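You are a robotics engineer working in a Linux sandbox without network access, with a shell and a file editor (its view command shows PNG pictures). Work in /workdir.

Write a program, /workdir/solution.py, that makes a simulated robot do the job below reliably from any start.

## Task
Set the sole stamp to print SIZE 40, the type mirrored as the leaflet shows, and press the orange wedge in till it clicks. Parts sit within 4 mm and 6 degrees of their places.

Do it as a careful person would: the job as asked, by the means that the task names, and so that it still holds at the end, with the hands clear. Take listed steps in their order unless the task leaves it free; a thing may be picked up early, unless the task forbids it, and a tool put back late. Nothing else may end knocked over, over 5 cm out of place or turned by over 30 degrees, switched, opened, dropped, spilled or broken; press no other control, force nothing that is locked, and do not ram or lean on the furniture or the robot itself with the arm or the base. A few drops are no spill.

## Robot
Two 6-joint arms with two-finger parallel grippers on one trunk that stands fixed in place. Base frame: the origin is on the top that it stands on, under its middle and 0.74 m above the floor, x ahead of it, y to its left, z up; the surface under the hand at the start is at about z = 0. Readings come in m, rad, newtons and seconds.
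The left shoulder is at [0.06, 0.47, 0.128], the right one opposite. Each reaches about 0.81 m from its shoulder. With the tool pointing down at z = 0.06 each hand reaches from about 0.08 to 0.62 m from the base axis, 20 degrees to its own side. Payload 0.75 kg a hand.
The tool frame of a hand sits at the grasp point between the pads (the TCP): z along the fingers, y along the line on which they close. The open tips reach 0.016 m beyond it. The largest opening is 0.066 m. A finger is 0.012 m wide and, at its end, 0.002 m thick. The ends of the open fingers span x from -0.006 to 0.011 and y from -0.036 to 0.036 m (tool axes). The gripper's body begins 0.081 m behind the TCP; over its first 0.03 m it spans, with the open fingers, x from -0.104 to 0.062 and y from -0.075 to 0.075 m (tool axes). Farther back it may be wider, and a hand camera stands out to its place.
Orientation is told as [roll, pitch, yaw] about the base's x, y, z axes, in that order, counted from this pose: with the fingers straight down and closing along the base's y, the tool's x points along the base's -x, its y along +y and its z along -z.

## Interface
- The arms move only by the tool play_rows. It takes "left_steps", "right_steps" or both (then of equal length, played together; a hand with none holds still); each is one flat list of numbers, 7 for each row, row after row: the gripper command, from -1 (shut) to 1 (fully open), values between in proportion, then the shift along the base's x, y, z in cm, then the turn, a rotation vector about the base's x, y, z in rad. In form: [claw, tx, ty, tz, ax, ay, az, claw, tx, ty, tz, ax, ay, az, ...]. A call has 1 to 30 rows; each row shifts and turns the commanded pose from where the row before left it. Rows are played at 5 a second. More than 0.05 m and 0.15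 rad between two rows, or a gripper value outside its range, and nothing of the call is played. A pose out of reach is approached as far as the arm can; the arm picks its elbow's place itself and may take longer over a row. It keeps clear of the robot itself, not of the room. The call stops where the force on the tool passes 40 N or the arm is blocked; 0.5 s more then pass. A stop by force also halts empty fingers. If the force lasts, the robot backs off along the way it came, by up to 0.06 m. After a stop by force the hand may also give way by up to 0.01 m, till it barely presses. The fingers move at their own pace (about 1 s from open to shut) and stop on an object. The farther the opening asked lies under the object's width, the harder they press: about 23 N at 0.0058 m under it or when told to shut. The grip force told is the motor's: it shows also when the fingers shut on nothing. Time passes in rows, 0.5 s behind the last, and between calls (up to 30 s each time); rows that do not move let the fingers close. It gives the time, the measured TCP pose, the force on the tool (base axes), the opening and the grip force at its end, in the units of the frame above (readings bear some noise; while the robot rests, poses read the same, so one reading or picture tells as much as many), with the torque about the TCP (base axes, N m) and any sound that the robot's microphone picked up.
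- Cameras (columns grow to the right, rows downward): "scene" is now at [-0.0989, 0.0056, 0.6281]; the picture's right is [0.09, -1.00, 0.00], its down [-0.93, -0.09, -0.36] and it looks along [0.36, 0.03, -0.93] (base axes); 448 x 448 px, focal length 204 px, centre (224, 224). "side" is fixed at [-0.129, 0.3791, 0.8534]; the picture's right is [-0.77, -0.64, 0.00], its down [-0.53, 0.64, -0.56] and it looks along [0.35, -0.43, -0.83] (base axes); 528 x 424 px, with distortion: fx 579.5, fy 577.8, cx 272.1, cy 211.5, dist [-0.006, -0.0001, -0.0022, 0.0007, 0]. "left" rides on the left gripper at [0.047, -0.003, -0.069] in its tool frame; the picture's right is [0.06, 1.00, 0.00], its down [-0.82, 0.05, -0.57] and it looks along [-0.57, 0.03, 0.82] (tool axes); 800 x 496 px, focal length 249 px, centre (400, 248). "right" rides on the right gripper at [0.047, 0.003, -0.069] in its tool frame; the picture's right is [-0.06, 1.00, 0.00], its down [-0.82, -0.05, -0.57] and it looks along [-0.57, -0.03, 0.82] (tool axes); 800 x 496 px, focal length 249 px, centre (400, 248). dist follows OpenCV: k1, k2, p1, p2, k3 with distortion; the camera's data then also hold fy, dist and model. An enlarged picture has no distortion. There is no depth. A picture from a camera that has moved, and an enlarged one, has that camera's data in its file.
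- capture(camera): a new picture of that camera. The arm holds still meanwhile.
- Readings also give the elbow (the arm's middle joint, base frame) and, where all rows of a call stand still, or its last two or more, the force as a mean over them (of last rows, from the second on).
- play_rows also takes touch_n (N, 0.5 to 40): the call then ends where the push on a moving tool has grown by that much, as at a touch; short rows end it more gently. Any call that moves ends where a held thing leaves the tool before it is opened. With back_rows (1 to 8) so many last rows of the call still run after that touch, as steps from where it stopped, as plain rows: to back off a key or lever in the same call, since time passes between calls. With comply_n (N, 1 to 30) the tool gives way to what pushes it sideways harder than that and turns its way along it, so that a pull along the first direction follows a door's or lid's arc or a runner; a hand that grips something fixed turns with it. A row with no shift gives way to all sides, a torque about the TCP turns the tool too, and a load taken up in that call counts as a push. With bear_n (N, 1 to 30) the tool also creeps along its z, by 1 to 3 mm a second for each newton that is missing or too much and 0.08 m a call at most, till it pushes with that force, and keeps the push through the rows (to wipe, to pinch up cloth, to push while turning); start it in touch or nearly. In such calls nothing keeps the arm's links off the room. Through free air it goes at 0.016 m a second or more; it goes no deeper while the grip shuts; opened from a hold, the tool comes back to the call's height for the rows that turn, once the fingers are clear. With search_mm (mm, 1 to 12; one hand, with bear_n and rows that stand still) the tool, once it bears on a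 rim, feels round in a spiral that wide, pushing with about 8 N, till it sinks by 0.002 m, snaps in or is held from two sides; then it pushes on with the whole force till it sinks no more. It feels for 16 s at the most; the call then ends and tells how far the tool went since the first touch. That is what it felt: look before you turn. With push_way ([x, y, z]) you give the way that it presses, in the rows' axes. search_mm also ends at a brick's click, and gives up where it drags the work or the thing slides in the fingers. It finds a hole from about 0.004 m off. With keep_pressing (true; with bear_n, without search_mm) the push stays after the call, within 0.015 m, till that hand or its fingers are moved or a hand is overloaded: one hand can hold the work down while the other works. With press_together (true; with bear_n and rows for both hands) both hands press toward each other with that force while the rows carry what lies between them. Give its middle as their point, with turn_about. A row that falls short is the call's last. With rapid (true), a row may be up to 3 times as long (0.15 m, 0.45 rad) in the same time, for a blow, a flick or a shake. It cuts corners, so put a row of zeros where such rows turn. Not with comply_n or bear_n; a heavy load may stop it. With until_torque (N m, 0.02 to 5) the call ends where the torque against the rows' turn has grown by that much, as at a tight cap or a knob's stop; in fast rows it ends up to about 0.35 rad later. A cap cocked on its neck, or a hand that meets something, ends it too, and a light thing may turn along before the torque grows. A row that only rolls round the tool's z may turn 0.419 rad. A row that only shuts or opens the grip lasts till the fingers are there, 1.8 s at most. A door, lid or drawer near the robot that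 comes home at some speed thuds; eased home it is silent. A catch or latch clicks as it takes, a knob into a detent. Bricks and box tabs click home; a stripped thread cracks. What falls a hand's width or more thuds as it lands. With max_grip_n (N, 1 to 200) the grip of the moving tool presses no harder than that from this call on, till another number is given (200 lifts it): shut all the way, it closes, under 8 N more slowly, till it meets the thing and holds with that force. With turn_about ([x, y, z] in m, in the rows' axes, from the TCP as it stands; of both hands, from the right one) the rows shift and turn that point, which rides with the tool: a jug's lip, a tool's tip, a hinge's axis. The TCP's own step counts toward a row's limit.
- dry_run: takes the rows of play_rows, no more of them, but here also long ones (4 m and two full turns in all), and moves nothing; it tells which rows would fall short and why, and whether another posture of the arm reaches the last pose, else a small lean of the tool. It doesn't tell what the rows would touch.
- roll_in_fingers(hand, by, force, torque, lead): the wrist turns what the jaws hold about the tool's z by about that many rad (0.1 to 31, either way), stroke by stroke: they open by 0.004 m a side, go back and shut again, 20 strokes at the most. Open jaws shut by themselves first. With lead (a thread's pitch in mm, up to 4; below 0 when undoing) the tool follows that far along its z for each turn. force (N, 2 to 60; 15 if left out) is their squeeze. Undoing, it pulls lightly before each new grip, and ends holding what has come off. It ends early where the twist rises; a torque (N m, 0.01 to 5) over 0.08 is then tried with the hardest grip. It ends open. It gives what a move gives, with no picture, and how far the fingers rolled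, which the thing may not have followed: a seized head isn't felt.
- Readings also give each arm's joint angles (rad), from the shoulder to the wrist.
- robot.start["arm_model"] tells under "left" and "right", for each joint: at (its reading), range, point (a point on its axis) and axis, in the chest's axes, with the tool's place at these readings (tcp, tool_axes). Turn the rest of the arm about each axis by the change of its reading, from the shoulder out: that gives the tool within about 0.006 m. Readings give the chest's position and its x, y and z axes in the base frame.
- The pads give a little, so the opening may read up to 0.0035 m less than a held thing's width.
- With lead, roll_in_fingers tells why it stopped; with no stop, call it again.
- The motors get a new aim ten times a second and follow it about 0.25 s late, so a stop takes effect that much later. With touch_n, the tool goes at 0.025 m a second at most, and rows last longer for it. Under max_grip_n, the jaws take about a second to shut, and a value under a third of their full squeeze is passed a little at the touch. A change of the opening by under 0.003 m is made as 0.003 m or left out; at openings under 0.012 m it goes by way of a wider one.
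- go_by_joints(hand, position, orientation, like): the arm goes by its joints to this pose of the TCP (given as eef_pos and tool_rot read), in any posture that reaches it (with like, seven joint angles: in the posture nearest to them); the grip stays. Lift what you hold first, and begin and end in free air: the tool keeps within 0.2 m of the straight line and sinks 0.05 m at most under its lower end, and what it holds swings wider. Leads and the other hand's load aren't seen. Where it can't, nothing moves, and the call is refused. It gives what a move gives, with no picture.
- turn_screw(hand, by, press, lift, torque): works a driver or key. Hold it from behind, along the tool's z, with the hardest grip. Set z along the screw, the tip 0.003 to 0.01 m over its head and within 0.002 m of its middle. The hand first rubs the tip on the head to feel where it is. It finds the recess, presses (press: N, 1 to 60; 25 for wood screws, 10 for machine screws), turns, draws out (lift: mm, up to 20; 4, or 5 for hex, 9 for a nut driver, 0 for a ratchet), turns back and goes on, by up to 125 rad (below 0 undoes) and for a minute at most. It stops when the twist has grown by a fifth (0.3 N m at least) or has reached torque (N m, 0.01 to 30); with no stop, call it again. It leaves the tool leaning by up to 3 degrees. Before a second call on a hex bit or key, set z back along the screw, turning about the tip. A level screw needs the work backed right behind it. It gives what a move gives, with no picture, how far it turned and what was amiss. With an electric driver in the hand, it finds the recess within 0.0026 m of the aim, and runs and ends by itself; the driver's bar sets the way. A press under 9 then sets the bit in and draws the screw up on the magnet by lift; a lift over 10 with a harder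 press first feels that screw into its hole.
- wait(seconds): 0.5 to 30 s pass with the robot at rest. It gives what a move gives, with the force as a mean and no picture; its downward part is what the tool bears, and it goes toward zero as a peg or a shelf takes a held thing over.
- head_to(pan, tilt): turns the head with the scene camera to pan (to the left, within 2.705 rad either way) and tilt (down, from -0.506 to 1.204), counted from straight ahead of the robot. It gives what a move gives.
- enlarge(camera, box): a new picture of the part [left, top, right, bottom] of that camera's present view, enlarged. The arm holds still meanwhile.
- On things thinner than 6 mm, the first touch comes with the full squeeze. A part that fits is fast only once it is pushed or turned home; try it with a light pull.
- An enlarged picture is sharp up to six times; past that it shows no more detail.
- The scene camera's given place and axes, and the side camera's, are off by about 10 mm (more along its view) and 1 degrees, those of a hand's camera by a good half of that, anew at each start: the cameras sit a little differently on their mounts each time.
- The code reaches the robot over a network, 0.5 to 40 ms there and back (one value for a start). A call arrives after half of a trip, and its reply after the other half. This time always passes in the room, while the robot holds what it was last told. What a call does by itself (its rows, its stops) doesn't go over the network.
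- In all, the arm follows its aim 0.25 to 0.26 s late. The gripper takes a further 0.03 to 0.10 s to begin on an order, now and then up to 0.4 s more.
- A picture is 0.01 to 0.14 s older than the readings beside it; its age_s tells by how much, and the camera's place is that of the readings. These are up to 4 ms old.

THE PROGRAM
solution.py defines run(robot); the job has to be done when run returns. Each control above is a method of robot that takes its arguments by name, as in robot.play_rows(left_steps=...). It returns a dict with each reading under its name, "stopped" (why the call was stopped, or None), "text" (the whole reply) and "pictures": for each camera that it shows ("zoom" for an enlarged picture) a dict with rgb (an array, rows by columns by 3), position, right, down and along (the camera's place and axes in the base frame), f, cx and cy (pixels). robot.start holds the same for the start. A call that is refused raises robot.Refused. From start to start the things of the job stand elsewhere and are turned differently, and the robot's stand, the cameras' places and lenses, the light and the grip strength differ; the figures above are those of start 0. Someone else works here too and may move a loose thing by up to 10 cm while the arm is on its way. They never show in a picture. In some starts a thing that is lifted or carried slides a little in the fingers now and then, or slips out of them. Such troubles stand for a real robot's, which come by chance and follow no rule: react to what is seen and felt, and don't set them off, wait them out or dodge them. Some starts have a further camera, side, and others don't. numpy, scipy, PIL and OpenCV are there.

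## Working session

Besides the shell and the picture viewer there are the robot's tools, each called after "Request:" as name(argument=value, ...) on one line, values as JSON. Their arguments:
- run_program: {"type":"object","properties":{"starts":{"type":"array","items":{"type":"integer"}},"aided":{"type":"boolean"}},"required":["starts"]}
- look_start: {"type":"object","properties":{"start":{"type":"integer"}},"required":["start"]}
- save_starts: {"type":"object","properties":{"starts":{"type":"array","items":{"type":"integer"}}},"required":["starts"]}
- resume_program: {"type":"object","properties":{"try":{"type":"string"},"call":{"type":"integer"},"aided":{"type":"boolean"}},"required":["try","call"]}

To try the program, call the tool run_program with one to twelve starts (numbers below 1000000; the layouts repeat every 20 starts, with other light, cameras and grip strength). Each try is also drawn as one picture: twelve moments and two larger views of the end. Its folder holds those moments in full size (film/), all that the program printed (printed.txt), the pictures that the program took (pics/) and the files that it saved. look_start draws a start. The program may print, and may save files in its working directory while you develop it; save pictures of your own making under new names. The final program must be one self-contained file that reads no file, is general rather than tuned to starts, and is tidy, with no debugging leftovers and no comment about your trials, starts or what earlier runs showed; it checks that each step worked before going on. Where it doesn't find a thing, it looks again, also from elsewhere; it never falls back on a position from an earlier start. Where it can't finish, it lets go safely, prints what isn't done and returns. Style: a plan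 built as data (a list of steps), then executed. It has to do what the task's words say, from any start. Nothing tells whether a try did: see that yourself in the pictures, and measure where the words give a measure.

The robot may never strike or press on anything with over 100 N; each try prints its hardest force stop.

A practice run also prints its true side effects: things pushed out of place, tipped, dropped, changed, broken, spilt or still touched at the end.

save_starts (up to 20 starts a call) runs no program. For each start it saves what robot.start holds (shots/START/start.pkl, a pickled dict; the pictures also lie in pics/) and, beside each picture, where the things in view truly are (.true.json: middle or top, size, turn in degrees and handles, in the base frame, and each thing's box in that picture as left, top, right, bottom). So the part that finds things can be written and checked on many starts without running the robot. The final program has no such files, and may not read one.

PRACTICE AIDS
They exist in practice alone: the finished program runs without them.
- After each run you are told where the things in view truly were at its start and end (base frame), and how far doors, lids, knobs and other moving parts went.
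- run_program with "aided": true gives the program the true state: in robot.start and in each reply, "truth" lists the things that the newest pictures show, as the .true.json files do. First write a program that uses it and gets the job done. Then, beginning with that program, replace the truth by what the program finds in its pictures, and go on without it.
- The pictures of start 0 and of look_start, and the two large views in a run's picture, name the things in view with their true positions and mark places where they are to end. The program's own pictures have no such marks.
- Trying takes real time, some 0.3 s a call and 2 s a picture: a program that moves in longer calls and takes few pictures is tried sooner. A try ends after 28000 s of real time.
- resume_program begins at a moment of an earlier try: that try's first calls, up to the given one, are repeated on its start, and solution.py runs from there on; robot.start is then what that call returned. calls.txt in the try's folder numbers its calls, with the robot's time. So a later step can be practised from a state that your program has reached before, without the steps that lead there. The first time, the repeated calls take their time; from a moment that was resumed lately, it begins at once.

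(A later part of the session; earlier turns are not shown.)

```bash
cd /workdir && cat src/a_geometry.py src/b_models.py
```

```text
import itertools
import re
from dataclasses import dataclass, replace

import cv2
import numpy as np
from scipy.optimize import least_squares, linear_sum_assignment
from scipy.spatial import ConvexHull
from scipy.spatial.transform import Rotation

MM = 0.001
DEG = np.pi / 180
X, Y, Z = np.eye(3)


# ---------------------------------------------------------------- rigid poses

def rot(vector):
    return cv2.Rodrigues(np.asarray(vector, float))[0]


def rotvec(R):
    cosine = (R[0, 0] + R[1, 1] + R[2, 2] - 1) / 2
    if cosine < -0.9:
        return Rotation.from_matrix(R[:3, :3]).as_rotvec()
    sines = np.array([R[2, 1] - R[1, 2], R[0, 2] - R[2, 0], R[1, 0] - R[0, 1]]) / 2
    return unit(sines) * np.arctan2(norm(sines), cosine)


def pose(R=None, p=(0, 0, 0)):
    T = np.eye(4)
    if R is not None:
        T[:3, :3] = R
    T[:3, 3] = p
    return T


def level_pose(x, y, z, yaw):
    return pose(rot(Z * yaw), (x, y, z))


def heading(T):
    return float(np.arctan2(T[1, 0], T[0, 0]))


def inv(T):
    return pose(T[:3, :3].T, -T[:3, :3].T @ T[:3, 3])


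def apply(T, points):
    return np.asarray(points) @ T[:3, :3].T + T[:3, 3]


def nudged(T, change):
    """T turned about its own origin by change[3:] and shifted by change[:3]."""
    return pose(rot(change[3:]) @ T[:3, :3], T[:3, 3] + change[:3])


def shifted(T, shift):
    return pose(T[:3, :3], T[:3, 3] + shift)


def difference(A, B):
    """The change for which nudged(B, change) is A."""
    return np.r_[A[:3, 3] - B[:3, 3], rotvec(A[:3, :3] @ B[:3, :3].T)]


def close_to(A, B, shift, turn):
    change = difference(A, B)
    return norm(change[:3]) < shift and norm(change[3:]) < turn


def steps_between(A, B, shift, turn):
    """Poses that lead straight from A to B in steps of less than this shift and this turn."""
    change = difference(B, A)
    count = int(max(norm(change[:3]) / shift, norm(change[3:]) / turn)) + 1
    return [nudged(A, change * (k + 1) / count) for k in range(count)]


def norm(v):
    return float(np.linalg.norm(v))


def unit(v):
    return v / np.maximum(np.linalg.norm(v, axis=-1, keepdims=True), 1e-12)


def angle(a, b):
    return float(np.arccos(np.clip(unit(a) @ unit(b), -1, 1)))


def wrap(a):
    return (a + np.pi) % (2 * np.pi) - np.pi


def turn_onto(a, b):
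    """The shortest rotation that takes direction a to direction b."""
    return rot(unit(np.cross(a, b)) * angle(a, b))


def box_corners(low, high):
    return np.array(list(itertools.product(*zip(low, high))), float)


def directions(vectors):
    """The distinct lines along which these vectors run."""
    kept = []
    for way in unit(vectors):
        if all(abs(way @ other) < 0.9999 for other in kept):
            kept.append(way)
    return np.array(kept)


class Solid:
    """A convex body: its corners, face planes and sharp edges."""

    def __init__(self, points):
        points = np.asarray(points, float)
        hull = ConvexHull(points)
        self.corners = points[hull.vertices]
        self.low, self.high = self.corners.min(axis=0), self.corners.max(axis=0)
        planes = []
        for plane in hull.equations:
            if not any(plane[:3] @ other[:3] > 0.9999 for other in planes):
                planes.append(plane)
        self.planes = np.array(planes)
        on = np.abs(self.heights(self.corners)) < 2e-5
        edges, faces = [], []
        for i, j in itertools.combinations(range(len(self.corners)), 2):
            shared = np.flatnonzero(on[i] & on[j])
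            if len(shared) == 2:
                edges.append(self.corners[[i, j]])
                faces.append(shared)
        self.edges, self.edge_faces = np.array(edges), np.array(faces)
        self.normals = directions(self.planes[:, :3])
        self.ways = directions(self.edges[:, 1] - self.edges[:, 0])

    def heights(self, points):
        return points @ self.planes[:, :3].T + self.planes[:, 3]

    def hides(self, eye, points, margin=0.0):
        """Which points the body, grown by margin, covers as seen from eye."""
        start = self.heights(eye) - margin
        slope = self.heights(points) - margin - start
        with np.errstate(divide="ignore", invalid="ignore"):
            cross = -start / slope
        enter = np.where(slope < 0, cross, -np.inf).max(axis=1)
        leave = np.where(slope >= 0, cross, np.inf).min(axis=1)
        return np.maximum(enter, 0) < np.minimum(leave, 1)


def block(low, high):
    """A box between two corners that are given in mm."""
    return Solid(box_corners(low, high) * MM)


class Placed:
    """A solid at a pose, or swept from there to a second one, that wants a margin round it."""

    def __init__(self, solid, T, margin=0.0, until=None):
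        self.corners = apply(T, solid.corners)
        self.normals, self.ways = solid.normals @ T[:3, :3].T, solid.ways @ T[:3, :3].T
        if until is not None:
            way = unit(until[:3, 3] - T[:3, 3])
            self.corners = np.vstack([self.corners, apply(until, solid.corners)])
            self.normals = np.vstack([self.normals, np.cross(self.ways, way)])
            self.ways = np.vstack([self.ways, way])
        self.margin = margin
        self.low, self.high = self.corners.min(axis=0) - margin, self.corners.max(axis=0) + margin

    def gap(self, other):
        """The widest gap along any separating axis, less both margins."""
        across = np.cross(self.ways[:, None], other.ways[None]).reshape(-1, 3)
        axes = np.vstack([self.normals, other.normals, across])
        axes = unit(axes[np.einsum("ij,ij->i", axes, axes) > 1e-4])
        mine, theirs = self.corners @ axes.T, other.corners @ axes.T
        apart = np.maximum(mine.min(axis=0) - theirs.max(axis=0), theirs.min(axis=0) - mine.max(axis=0))
        return apart.max() - self.margin - other.margin


class Obstacles:
    def __init__(self, bodies):
        self.bodies = list(bodies)
        self.low = np.array([body.low for body in self.bodies])
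        self.high = np.array([body.high for body in self.bodies])

    def clearance(self, movers, enough=12 * MM):
        """The least gap between the movers and the obstacles; any value below zero means a clash."""
        least = enough
        for mover in movers:
            bounds = np.maximum(self.low - mover.high, mover.low - self.high).max(axis=1)
            for k in np.argsort(bounds):
                if bounds[k] >= least or least < 0:
                    break
                least = min(least, mover.gap(self.bodies[k]))
        return least


# ---------------------------------------------------------------- the things of the job
# A model's lines(eye) lists (start, end, outward, cue). The cue weighs the log colour channels
# to a value that falls outward across the edge; it is None where any step will do.

DARK, LIGHT = np.full(3, -0.5), np.full(3, 0.5)
BRASS, ORANGE, BROWN = np.array([-0.5, 1.9, -1.4]), np.array([1.2, -1.2, 0]), np.array([0.8, 0, -0.8])


def rectangle(low, high, height, cue=None):
    """The four edges of a level rectangle."""
    (x0, y0), (x1, y1) = low, high
    corners = np.array([(x0, y0, height), (x1, y0, height), (x1, y1, height), (x0, y1, height)])
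    return [(corners[k], corners[(k + 1) % 4], way, cue) for k, way in enumerate((-Y, X, Y, -X))]


def segment_distance(points, starts, ends):
    """Distances (points, segments) in any number of dimensions."""
    way, offset = ends - starts, points[:, None] - starts
    along = np.clip(np.sum(offset * way, axis=2) / np.maximum(np.sum(way * way, axis=1), 1e-12), 0, 1)
    return np.linalg.norm(offset - along[..., None] * way, axis=2)


class Body(Solid):
    """A convex thing of one colour."""

    def __init__(self, points, cue):
        super().__init__(points)
        self.cue = cue

    def lines(self, eye):
        middles = self.edges.mean(axis=1)
        normals = self.planes[self.edge_faces, :3]
        facing = np.einsum("efc,ec->ef", normals, unit(eye - middles))
        lines = []
        for ends, middle, pair, (one, other) in zip(self.edges, middles, normals, facing):
            if one * other <= 0:
                lines.append((*ends, pair.sum(axis=0), self.cue))
            elif min(one, other) > 0.12 and pair[0] @ pair[1] < 0.9:
                lines.append((*ends, middle, None))
        return lines


class Part(Body):
    """A block about its middle: x runs along the row and z from its tapered foot to its face.

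    Sizes are in mm; strokes are the centre lines of the raised glyph, as seen from above.
    """

    STROKE = 1.2 * MM

    def __init__(self, name, width, strokes=(), two_way=False, height=26, taper=2, inset=(1.4, 1.4),
                 cue=BRASS):
        half = np.array([width, 22, height]) / 2
        foot = box_corners(-half + (*inset, 0), half * (1, 1, -1) - (*inset, 0))
        super().__init__(np.vstack([box_corners(-half + taper * Z, half), foot]) * MM, cue)
        self.name, self.two_way, self.size, self.taper = name, two_way, 2 * half * MM, taper * MM
        self.solids = [block(-half, half)]
        pieces = []
        for stroke in strokes:
            for start, end in itertools.pairwise(np.array([(x, y, half[2] + 0.5) for x, y in stroke])):
                pieces += itertools.pairwise(np.linspace(start, end, int(norm(end - start) / 4) + 2))
        self.strokes = np.array(pieces).reshape(-1, 2, 3) * MM

    def lines(self, eye):
        lines = super().lines(eye)
        sight = unit(eye - self.high * Z)
        if len(self.strokes) and sight[2] > 0.35:
            flat = self.strokes - (self.strokes @ sight)[..., None] * sight
            beside = unit(np.cross(flat[:, 1] - flat[:, 0], sight)) * self.STROKE
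            for side in (beside, -beside):
                nearest = segment_distance(flat.mean(axis=1) + side, flat[:, 0], flat[:, 1]).min(axis=1)
                free = nearest > 0.95 * self.STROKE
                lines += [(*(ends + way), way, DARK) for ends, way in zip(self.strokes[free], side[free])]
        return lines


def half_turned(points):
    """A stroke that goes on as its own image after half a turn."""
    return points + [(-x, -y) for x, y in points[::-1]]


OVAL = [(4.3 * np.sin(a), 7.9 * np.cos(a)) for a in np.linspace(0, 2 * np.pi, 15)]
PARTS = {part.name: part for part in (
    Part("0", 15, [OVAL], True),
    Part("4", 19, [[(-3.5, -8), (-3.5, 8), (6.7, -3.1), (-6.7, -3.1)]]),
    Part("E", 14, [[(-4.1, 8), (4, 8), (4, -8), (-4.1, -8)], [(-2.5, 0), (4, 0)]]),
    Part("Z", 17, [half_turned([(5.6, 8), (-5.6, 8)])], True),
    Part("I", 11, [[(0, 8), (0, -8)], [(-2, 8), (2, 8)], [(-2, -8), (2, -8)]], True),
    Part("S", 16, [half_turned([(-4.2, 5.7), (-2.5, 7.4), (0, 8), (2.6, 7.4), (4.5, 5.4), (4.6, 2.8),
                                (2.2, 0.5)])], True),
    Part("7", 12, [[(3.1, 8), (-3.1, 8), (0.8, -8)]]),
    Part("L", 13, [[(3.7, 8), (3.7, -8), (-3.7, -8)]]),
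    Part("R", 18, [[(6.2, -8), (6.2, 8), (0, 8), (-3.2, 7.2), (-5.1, 5.2), (-5.1, 2.8), (-3.2, 0.8),
                    (0, 0), (6.2, 0)], [(0, 0), (-6, -8)]]),
    Part("3", 20, [[(6.4, 5.9), (3.5, 7.5), (0, 7.9), (-3.7, 7.1), (-6, 5.1), (-6.1, 3), (-3.8, 0.8),
                    (0.7, 0), (-4, -0.9), (-6.3, -3), (-6.2, -5.2), (-3.7, -7.2), (0, -7.9),
                    (3.6, -7.5), (6.7, -5.9)]]),
    Part("spacer", 10, two_way=True, height=23, cue=None),
    Part("wedge", 16, two_way=True, height=34, taper=11, inset=(3.2, 1.2), cue=ORANGE),
)}
TYPE = ("0", "4", "spacer", "E", "Z", "I", "S")
ROW = (*TYPE, "wedge")


class Holder:
    """The origin lies in the middle of the slot's mouth; the row runs along x and reads upright to y."""

    height = 28 * MM
    slot = np.array([60.7, 11.75, 12.0]) * MM
    strip = block((-60, -29, 0), (60, -24, 0.5))
    body = Body(box_corners((-85, -32, -26), (85, 32, 0)) * MM, DARK)
    tab = block((-30, 32, -26), (30, 62, -8))
    solids = [block((-85, -32, -28), (85, -11.75, 0)), block((-85, 11.75, -28), (85, 32, 0)),
              block((-85, -12, -28), (-60.7, 12, 0)), block((60.7, -12, -28), (85, 12, 0)),
              block((-61, -12, -28), (61, 12, -12)), tab]

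    def lines(self, eye):
        lines = [line for line in self.body.lines(eye)
                 if not (eye[1] > 0 and max(line[0][2], line[1][2]) < -0.01 and min(line[0][1], line[1][1]) > 0)]
        lines += rectangle(self.strip.low[:2], self.strip.high[:2], self.strip.high[2], 0.5 * BRASS)
        for start, end, way, _ in rectangle(-self.slot[:2], self.slot[:2], 0):
            lines.append((start, end, way, DARK if unit(eye - start) @ way < -0.05 else None))
        return lines


class Board(Body):
    """The origin lies in the middle of its top."""

    height = 8 * MM

    def __init__(self):
        super().__init__(box_corners((-90, -85, -8), (90, 85, 0)) * MM, BROWN)
        self.solids = [self]


class Leaflet:
    """A sheet that leans back toward y from its foot, in the middle of which the origin lies."""

    height = 0.0
    corners = np.array([(-210, 0, 7), (210, 0, 7), (210, 149, 265), (-210, 149, 265)]) * MM
    solids = [Solid(np.vstack([corners, corners * (1, 1, 0)]))]

    def lines(self, eye):
        return [(self.corners[k - 1], self.corners[k], way, None) for k, way in enumerate((-X, -Y, X, Z))]


class Fingers:
    """The tips of both fingers at one opening, in the tool frame."""

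    def __init__(self, gap):
        self.edges = []
        for side in (1, -1):
            near, far = (np.array([x, side * (gap / 2 / MM - 0.15), 15.9]) for x in (9, -1))
            outer = near + (0, side * 1.57, 0)
            for start, end, outward in ((near, outer, (1, 0, 1)), (near, far, (0, -side, 1)),
                                        (far, far + (-10.8, side * 3, -30), (-1, -0.3 * side, 0)),
                                        (outer, outer + (4.4, side * 9.85, -22), (1, side, 1))):
                self.edges.append((start * MM, end * MM, np.array(outward, float), DARK))

    def lines(self, eye):
        return self.edges


def finger(side):
    """The lower and the upper half of a shut finger."""
    tip, middle = box_corners((-1, 0, 16), (9, 1.7, 16)), box_corners((-12, 0, -14), (15, 15, -14))
    root = np.vstack([box_corners((-31, 0, -45), (28, 29, -45)), box_corners((-24, 0, -78), (22, 29, -78))])
    return [Solid(np.vstack(halves) * (1, side, 1) * MM) for halves in ((tip, middle), (middle, root))]


def slab(outline, half_width):
    """A plate along y with this outline in (x, z); in mm."""
    return Solid(np.array([(x, y, z) for x, z in outline for y in (-half_width, half_width)]) * MM)


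def drum(y, radius, height):
    """An upright cylinder round a shoulder's axis; in mm."""
    return Solid(np.array([(60 + radius * np.cos(a), y + radius * np.sin(a), z)
                           for a in np.arange(15, 360, 30) * DEG for z in (0, height)]) * MM)


HOLDER, BOARD, LEAFLET = Holder(), Board(), Leaflet()
TABLE = block((-2000, -2000, -100), (2000, 2000, 0))
TRUNK = [block((-55, -55, 0), (55, 55, 50)),
         Solid(np.vstack([box_corners((-30, -30, 0), (30, 30, 0)),
                          box_corners((-150, -60, 650), (-40, 60, 650))]) * MM)]
ARM_BASES = [drum(y, *size) for y in (-470, 470) for size in ((102, 82), (55, 150))]
ROBOT = Obstacles([Placed(solid, np.eye(4), 6 * MM) for solid in TRUNK]
                  + [Placed(solid, np.eye(4), 20 * MM) for solid in ARM_BASES])
FINGERS = {side: finger(side) for side in (1, -1)}
FINGERTIP, TIP_HALF_WIDTH = np.array([4, 0, 16]) * MM, 5 * MM
HAND_BODY = [block((-25, -78, -102), (25, 78, -76)),
             slab([(45, -68), (63, -80), (63, -96), (20, -96), (20, -80)], 15),
             slab([(-100, -97), (-117, -120), (-75, -141), (-30, -136), (-30, -116)], 25),
             block((-42, -42, -235), (42, 42, -100))]
FOREARM = block((-35, -35, 0), (35, 35, 300))
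```

```bash
cd /workdir && cat src/d_arm.py src/g_world.py
```

```text
# ---------------------------------------------------------------- the arms

class Trouble(Exception):
    """Something did not go as expected; the step that meets it looks again and tries anew."""


def turn(axis, a):
    """A rotation about the y (1) or z (2) axis."""
    c, s = np.cos(a), np.sin(a)
    return np.array([[c, 0, s], [0, 1, 0], [-s, 0, c]] if axis == 1 else [[c, -s, 0], [s, c, 0], [0, 0, 1]])


FINGERS_DOWN = np.diag([-1.0, 1.0, -1.0])


class Linkage:
    """The geometry of one arm, with the errors of its joint readings and of its camera's mount.

    The joints are: base, shoulder, elbow, forearm roll, wrist pitch, tool roll.
    """

    UPPER_ARM, FOREARM, HAND = np.array([0.05955, 0, 0.3]), 0.3, 0.1997
    LOW = np.array([-2.9, -1.7, 0.55, -2.2, 0.25, -3.0])
    HIGH = np.array([2.9, 1.17, 2.9, 2.2, 2.14, 3.0])
    ERROR_SPREAD = np.r_[0.012, 0.012, 0.012, 0.04, 0.04, 0.04, 0.012, 0.012, [0.006] * 3, [0.012] * 3]

    def __init__(self, shoulder):
        self.shoulder = shoulder
        self.errors = np.zeros(len(self.ERROR_SPREAD))
        self.nominal_mount = np.eye(4)

    def frames(self, q):
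        """The poses of the forearm, from the elbow on, and of the tool."""
        upper = turn(2, q[0]) @ turn(1, q[1])
        fore = upper @ turn(1, q[2])
        hand = fore @ turn(2, q[3]) @ turn(1, q[4]) @ turn(2, q[5])
        elbow = self.shoulder + upper @ self.UPPER_ARM
        return pose(fore, elbow), pose(hand, elbow + fore[:, 2] * self.FOREARM + hand[:, 2] * self.HAND)

    def nominal_joints(self, T):
        wrist = T[:3, 3] - T[:3, 2] * self.HAND - self.shoulder
        length, crank = norm(self.UPPER_ARM), np.arctan2(self.UPPER_ARM[0], self.UPPER_ARM[2])
        cosine = (wrist @ wrist - length ** 2 - self.FOREARM ** 2) / (2 * length * self.FOREARM)
        bend = np.arccos(np.clip(cosine, -1, 1))
        base = np.arctan2(wrist[1], wrist[0])
        lift = (np.arctan2(np.hypot(*wrist[:2]), wrist[2]) - crank
                - np.arctan2(self.FOREARM * np.sin(bend), length + self.FOREARM * np.cos(bend)))
        M = (turn(2, base) @ turn(1, lift + bend + crank)).T @ T[:3, :3]
        return np.array([base, lift, bend + crank, np.arctan2(M[1, 2], M[0, 2]),
                         np.arccos(np.clip(M[2, 2], -1, 1)), np.arctan2(M[2, 1], -M[2, 0])])

    def levers(self, q):
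        """How far out the weight hangs from the shoulder and from the elbow."""
        fore = self.FOREARM * np.sin(q[1] + q[2])
        return np.array([1.23 * (turn(1, q[1]) @ self.UPPER_ARM)[0] + fore, fore])

    def misreading(self, q, errors):
        return errors[:6] + np.r_[0, errors[6:8] * self.levers(q), 0, 0, 0]

    def tool(self, q, errors=None):
        """Where the tool truly is when the joints read q."""
        return self.frames(q + self.misreading(q, self.errors if errors is None else errors))[1]

    def camera(self, q, errors):
        return self.tool(q, errors) @ nudged(self.nominal_mount, errors[8:])

    def joints(self, T, spare=0.0):
        """The readings at which the tool truly is at T, or None if that is not within reach."""
        q = self.nominal_joints(T)
        q = q - self.misreading(q, self.errors)
        return q if np.all(q > self.LOW + spare) and np.all(q < self.HIGH - spare) else None

    def line(self, start, goal, step):
        """The joint readings, row by row, of a straight move of the tool, or None if that is out of reach."""
        path = [self.joints(T, -0.04) for T in steps_between(start, goal, step, 0.06)]
        return None if any(q is None for q in path) else path

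    def swing(self, start, goal):
        """The joint readings, row by row, of an eased move straight through joint space."""
        for count in itertools.count(int(np.abs(goal - start).max() / 0.11) + 2):
            ease = np.linspace(0, 1, count + 1)
            ease -= 0.1 * np.sin(2 * np.pi * ease)
            path = [start + (goal - start) * share for share in ease]
            if all(close_to(a, b, 0.03, 0.11) for a, b in itertools.pairwise(map(self.tool, path))):
                return path[1:]


def finger_solids(T, gap):
    return [(solid, shifted(T, T[:3, 1] * side * gap / 2)) for side in FINGERS for solid in FINGERS[side]]


class Arm(Linkage):
    """Moves one arm, leading each joint's aim by its sag and its friction, and takes its pictures."""

    WIDEST = 66 * MM
    SLACK = np.array([4.7, 11.0, 8.0, 1.5, 3.0, 6.5]) * 1e-3
    STILL = np.array([0.8, 1.2, 1.2, 2.5, 2.5, 3.0]) * 1e-3
    SCATTER = np.array([1.2, 2.5, 3.0, 2.0, 5.0, 2.0]) * 1e-3

    def __init__(self, robot, side):
        start = robot.start
        super().__init__(np.array(start["chest position"]) + start["arm_model"][side]["point"][1])
        self.robot, self.side = robot, side
        self.home = pose(FINGERS_DOWN, self.shoulder * (1, 0.9, 0) + (0.16, 0, 0.28))
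        self.read(start)
        self.lens = start["pictures"][side]
        self.nominal_mount = inv(self.frames(self.q)[1]) @ camera_pose(self.lens)
        self.opening, self.held_width, self.clicks, self.caution = self.WIDEST, None, 0, 0.0
        self.aim, self.aim_known = self.frames(self.q - self.sag(self.q))[1], True
        self.lag = np.column_stack([np.zeros(6), self.SLACK])
        self.lag_variance = np.array([np.diag([0.01, 0.3 * slack]) ** 2 for slack in self.SLACK])

    def read(self, reply):
        R = Rotation.from_euler("xyz", reply[self.side + "_tool_rot"]).as_matrix() @ FINGERS_DOWN
        self.q = self.nominal_joints(pose(R, reply[self.side + "_eef_pos"]))
        self.gap = reply[self.side + "_finger_gap"]
        self.reply = reply

    @property
    def T(self):
        return self.tool(self.q)

    def sag(self, q):
        return np.r_[0, (0.043, 0.022) * self.levers(q), 0, 0, 0]

    def play(self, aims, **options):
        """Command these tool poses, one to a row."""
        aims = [T for ends in itertools.pairwise([self.aim, *aims]) for T in steps_between(*ends, 0.048, 0.145)]
        for first in range(0, len(aims), 30):
            rows, batch = [], aims[first:first + 30]
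            for before, after in itertools.pairwise([self.aim, *batch]):
                step = difference(after, before)
                rows += [2 * self.opening / self.WIDEST - 1, *(100 * step[:3]), *step[3:]]
            self.read(self.robot.play_rows(**{self.side + "_steps": [float(v) for v in rows]}, **options))
            self.aim = batch[-1]
            self.clicks += bool(re.search("heard:.*(snap|click)", self.reply["text"]))
            if self.reply["stopped"]:
                self.aim, self.aim_known = self.frames(self.q)[1], False
                raise Trouble(f"the {self.side} arm stopped: {self.reply['stopped']}")
            if self.held_width and not -4.5 * MM < self.gap - self.held_width < 2 * MM:
                raise Trouble(f"the {self.side} fingers do not hold their load as they should")
            if f"{self.side} hand out of reach" in self.reply["text"]:
                self.caution = min(self.caution + 4 * MM, 10 * MM)
                raise Trouble(f"the {self.side} arm fell short of its aim")

    def bear(self, force):
        """Push along the fingers with this force for a moment."""
        self.aim_known = False
        self.play([self.aim] * 12, bear_n=force)

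    def back_off(self, height):
        """Draw the fingertips up to a height; this shows the commanded pose again after a push or a stop."""
        start = self.q
        height = max(height, apply(self.T, FINGERTIP)[2] + 15 * MM)
        for _ in range(3):
            rise = height - apply(self.T, FINGERTIP)[2]
            if rise > 3 * MM:
                self.play([shifted(self.aim, step * Z) for step in np.arange(8 * MM, rise + 20 * MM, 8 * MM)])
        sense = np.sign(self.q - start) * (np.abs(self.q - start) > 2 * self.STILL)
        self.aim = self.frames(self.q - self.sag(self.q) + self.lag[:, 0] + self.lag[:, 1] * sense)[1]
        self.aim_known = True
        self.lag_variance[:, 0, 0] += 0.005 ** 2

    def follow(self, path, free=True):
        """Go through these joint readings; in free air, learn from the end how the joints lag."""
        start, reached, sense, aims = self.q, self.q, np.zeros(6), []
        for q in path:
            moves = np.abs(q - reached) > np.where(sense * (q - reached) > 0, 0, self.STILL)
            sense = np.where(moves, np.sign(q - reached), sense)
            reached = np.where(moves, q, reached)
            aims.append(reached - self.sag(q) + self.lag[:, 0] + self.lag[:, 1] * sense)
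        self.play([self.frames(aim)[1] for aim in aims])
        if free:
            self.learn(aims[-1] + self.sag(self.q) - self.q, sense, self.q - start)

    def learn(self, lags, sense, moved):
        """A Kalman step for each joint: it lags by a bias plus its slack in the way that it went."""
        self.lag_variance[:, 0, 0] += (0.012 * min(norm(moved), 1)) ** 2 + 0.0005 ** 2
        for j, (lag, P) in enumerate(zip(self.lag, self.lag_variance)):
            H = np.array([1, sense[j]])
            surprise = np.clip(lags[j] - H @ lag, -0.025, 0.025)
            if sense[j] and (moved[j] * sense[j] > 2 * self.STILL[j] or surprise * sense[j] > 0):
                gain = P @ H / (H @ P @ H + self.SCATTER[j] ** 2)
                lag += gain * surprise
                P -= np.outer(gain, H @ P)
        self.lag[:, 1] = np.clip(self.lag[:, 1], 0.3 * self.SLACK, 2.2 * self.SLACK)

    def glide(self, goal, step=6 * MM, free=True):
        """Move the tool along a straight line."""
        path = self.line(self.T, goal, step)
        if path is None:
            raise Trouble(f"the {self.side} arm cannot reach along its way")
        self.follow(path + path[-1:], free)

    def settle(self, goal, sideways=1 * MM, upward=1.5 * MM, tries=3):
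        """Glide to a pose, and again while the tool is farther from it than this."""
        for _ in range(tries):
            miss = self.miss(goal)
            if norm(miss[:2]) < sideways and abs(miss[2]) < upward and norm(miss[3:]) < 1.5 * DEG:
                break
            self.glide(goal)

    def miss(self, goal):
        return difference(self.T @ pose(p=FINGERTIP), goal @ pose(p=FINGERTIP))

    def open_to(self, opening, held_width=None):
        """Move the fingers; with held_width, every move from here on checks that they hold something so wide."""
        self.opening, self.held_width = min(opening, self.WIDEST), held_width
        self.play([self.aim] * 2)

    def look(self, point, zoom):
        """A picture of the hand's camera, enlarged round a point, with the fingers as its covers."""
        covers = [(solid, T, 0.7 * MM) for solid, T in finger_solids(self.T, self.gap)]
        return enlarged(self.robot, self.side, self.lens, self.camera(self.q, self.errors), point, zoom, covers)


class Head:
    """The scene camera, turned to the work, with the errors of its given pose."""

    ERROR_SPREAD = np.r_[[0.012] * 3, [1 * DEG] * 3]
    q = None

    def __init__(self, robot):
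        self.robot = robot
        robot.head_to(pan=0.0, tilt=1.0)
        self.lens = robot.capture(camera="scene")["pictures"]["scene"]
        self.errors = np.zeros(6)

    def camera(self, q, errors):
        return nudged(camera_pose(self.lens), errors)

    def look(self, point, half_angle):
        zoom = np.clip(np.shape(self.lens["rgb"])[0] / (2 * half_angle * self.lens["f"]), 1, 6)
        return enlarged(self.robot, "scene", self.lens, self.camera(None, self.errors), point, zoom)


# ---------------------------------------------------------------- what is where

@dataclass(eq=False)
class Thing:
    model: object
    T: np.ndarray

    def move_to(self, T):
        self.T = T


def on_table(model, T):
    return level_pose(*T[:2, 3], model.height, heading(T))


def place_of(name):
    """Where the middle of a part belongs along the slot when the row is tight."""
    before = sum(PARTS[other].size[0] for other in ROW[:ROW.index(name)])
    return before + PARTS[name].size[0] / 2 - HOLDER.slot[0]


class Piece(Thing):
    """A loose block with all the readings that it may have; model and T are those of the likeliest."""

    def __init__(self, readings):
        super().__init__(readings[0].part, readings[0].T)
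        self.readings, self.looks = readings, 0

    def move_to(self, T):
        motion = T @ inv(self.T)
        for reading in self.readings:
            reading.T = motion @ reading.T
        self.T = T

    def score(self, part):
        return max((reading.score for reading in self.readings if reading.part is part), default=-1.0)

    def lead(self):
        """By how much its name beats any other."""
        return self.score(self.model) - max(self.score(part) for part in PARTS.values() if part is not self.model)

    def take_name(self, part):
        best = max((reading for reading in self.readings if reading.part is part), key=lambda reading: reading.score)
        self.model, self.T = part, best.T

    def take_readings(self, readings):
        """Take new readings, marking down those that the earlier ones spoke against; a tie changes nothing."""
        best = max(old.score for old in self.readings)
        for new in readings:
            earlier = [old.score for old in self.readings if old.part is new.part and alike(new.part, old.T, new.T)]
            new.score += 0.6 * max(max(earlier, default=0) - best, -0.3)
            new.score += 0.04 * (new.part is self.model and alike(new.part, self.T, new.T))
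        self.readings = readings
        self.take_name(max(readings, key=lambda reading: reading.score).part)


class World:
    CLEAR_LEAD = 0.15
    UNCALIBRATED = 30 * MM

    def __init__(self):
        self.holder = self.leaflet = None
        self.boards, self.pieces = [], []
        self.doubt = self.UNCALIBRATED

    def floor(self, points):
        """The heights of the table, the boards or the holder under these points."""
        heights = np.zeros(len(points))
        for thing in (self.holder, *self.boards):
            local = apply(inv(thing.T), points)[:, :2]
            for solid in thing.model.solids:
                over = np.all((local > solid.low[:2]) & (local < solid.high[:2]), axis=1)
                heights = np.maximum(heights, over * (thing.model.height + solid.high[2]))
        return heights

    def at_rest(self, part, T, eye):
        """A fitted pose made to agree with gravity, as far as a view from eye leaves its tilt and depth open."""
        T = levelled(T) if lean(T) < 6 * DEG else T
        rise = (self.holder.T[2, 3] - HOLDER.height) * Z * (self.floor(T[None, :3, 3])[0] > BOARD.height)
        resting = shifted(come_to_rest(part, shifted(T, -rise), eye - rise, self.floor), rise)
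        return resting if norm(resting[:3, 3] - T[:3, 3]) < 0.04 * norm(T[:3, 3] - eye) else T

    def possible(self, readings, eye, piece=None):
        """The readings brought to rest, without those that reach well into another piece."""
        others = Obstacles([Placed(TABLE, pose(p=-Z))] + [Placed(other.model, other.T, -3 * MM)
                                                          for other in self.pieces if other is not piece])
        readings = [replace(reading, T=self.at_rest(reading.part, reading.T, eye)) for reading in readings]
        return [reading for reading in readings if others.clearance([Placed(reading.part, reading.T)]) > 0]

    def obstacles(self, without=None):
        return Obstacles([Placed(TABLE, np.eye(4))]
                         + [Placed(solid, self.leaflet.T, 12 * MM + self.doubt) for solid in LEAFLET.solids]
                         + [Placed(solid, thing.T) for thing in (self.holder, *self.boards, *self.pieces)
                            if thing is not without for solid in thing.model.solids])

    def covers(self, thing):
        """The bodies near a thing that may hide parts of it."""
        near = [(piece.model, piece.T, 0.3 * MM) for piece in self.pieces
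                if piece is not thing and norm(piece.T[:3, 3] - thing.T[:3, 3]) < 0.13]
        if isinstance(thing.model, Part):
            near += [(solid, other.T, -0.8 * MM) for other in (self.holder, *self.boards)
                     if norm(other.T[:3, 3] - thing.T[:3, 3]) < 0.16 for solid in other.model.solids]
        return near

    def at_holder(self, piece):
        return self.floor(piece.T[None, :3, 3])[0] > BOARD.height

    def in_holder(self, piece):
        return inv(self.holder.T) @ piece.T

    def in_slot(self):
        return [piece for piece in self.pieces if lowest(piece.model, self.in_holder(piece)) < -3 * MM
                and np.all(np.abs(self.in_holder(piece)[:2, 3]) < HOLDER.slot[:2])]

    def seated(self, piece):
        """Whether a piece stands on the slot's floor, the right way round and near its place in the row."""
        if piece is None or piece.model.name not in ROW:
            return False
        relative, part = self.in_holder(piece), piece.model
        x, y, z = relative[:3, 3] - (place_of(part.name), 0, part.size[2] / 2 - HOLDER.slot[2])
        return (alike(part, relative, np.eye(4), 6 * DEG) and -3.5 * MM < x < 7 * MM and abs(y) < 3 * MM
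                and -4.5 * MM < z < (9 * MM if part.name == "wedge" else 3.5 * MM))

    def move_holder(self, T):
        """The holder takes along what stands in its slot."""
        riders = [(piece, self.in_holder(piece)) for piece in self.in_slot()]
        self.holder.T = T
        for piece, relative in riders:
            piece.move_to(self.holder.T @ relative)

    def name_pieces(self):
        """Share out the names so that no two pieces bear the same."""
        parts = list(PARTS.values())
        scores = np.array([[piece.score(part) for part in parts] for piece in self.pieces]).reshape(-1, len(parts))
        for row, column in zip(*linear_sum_assignment(scores, maximize=True)):
            if scores[row, column] > -1:
                self.pieces[row].take_name(parts[column])

    def piece(self, name):
        named = [piece for piece in self.pieces if piece.model.name == name]
        return max(named, key=lambda piece: piece.score(piece.model), default=None)

    def sure_of(self, piece):
        """Whether no reading comes near that would have the piece handled otherwise."""
        taken = [other.model for other in self.pieces if other is not piece and other.lead() > self.CLEAR_LEAD]
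        spins = [np.eye(4)] if upward(piece.T)[2] else [np.eye(4), pose(rot(Z * np.pi))]
        rivals = [reading.score for reading in piece.readings
                  if reading.part not in taken + [piece.model] or reading.part is piece.model
                  and not any(alike(piece.model, piece.T @ spin, reading.T) for spin in spins)]
        return piece.score(piece.model) - max(rivals, default=-1) > self.CLEAR_LEAD


# ---------------------------------------------------------------- calibration

@dataclass
class Sighting:
    """A fit of a landmark, or of the fingers if thing is None, made with the camera assumed to be there."""

    viewer: object
    q: np.ndarray
    thing: Thing
    camera: np.ndarray
    T: np.ndarray
    weights: np.ndarray


class Calibration:
    """Finds the errors of the arms and the cameras, and the landmarks' places, that suit all sightings."""

    def __init__(self):
        self.sightings = []

    def add(self, viewer, thing, shot, fit):
        sway = np.vstack([np.cross(np.eye(3), fit.T[:3, 3] - shot.eye).T, np.eye(3)])
        wobble = 0.004 if thing is not None and viewer.q is not None else 0.0005
        floor = np.diag(np.r_[[0.4 * MM if thing else 0.15 * MM] * 3, [0.002] * 3] ** 2)
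        weights = np.linalg.inv(np.linalg.cholesky(fit.covariance + wobble ** 2 * sway @ sway.T + floor))
        self.sightings.append(Sighting(viewer, viewer.q, thing, shot.camera, fit.T, weights))

    def solve(self):
        """Update all errors and places; gives the worst sighting's misfit, in units of its own spread."""
        viewers = list(dict.fromkeys(seen.viewer for seen in self.sightings))
        things = list(dict.fromkeys(seen.thing for seen in self.sightings if seen.thing))
        blocks = [viewer.errors for viewer in viewers] + [(*thing.T[:2, 3], heading(thing.T)) for thing in things]
        cuts = np.cumsum([len(values) for values in blocks])[:-1]

        def unpack(x):
            values = np.split(x, cuts)
            places = [level_pose(*place[:2], thing.model.height, place[2])
                      for thing, place in zip(things, values[len(viewers):])]
            return dict(zip(viewers, values)), dict(zip(things, places))

        def misfits(x):
            errors, places = unpack(x)
            rows = []
            for seen in self.sightings:
                own = errors[seen.viewer]
                T = places[seen.thing] if seen.thing else seen.viewer.tool(seen.q, own)
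                rows.append(seen.weights @ difference(seen.camera @ inv(seen.viewer.camera(seen.q, own)) @ T, seen.T))
            return np.concatenate(rows + [errors[viewer] / viewer.ERROR_SPREAD for viewer in viewers])

        solution = least_squares(misfits, np.concatenate(blocks), method="lm", ftol=1e-3)
        errors, places = unpack(solution.x)
        for viewer in viewers:
            viewer.errors = errors[viewer]
        for thing in things:
            thing.T = places[thing]
        return np.linalg.norm(solution.fun[:6 * len(self.sightings)].reshape(-1, 6), axis=1).max()
```

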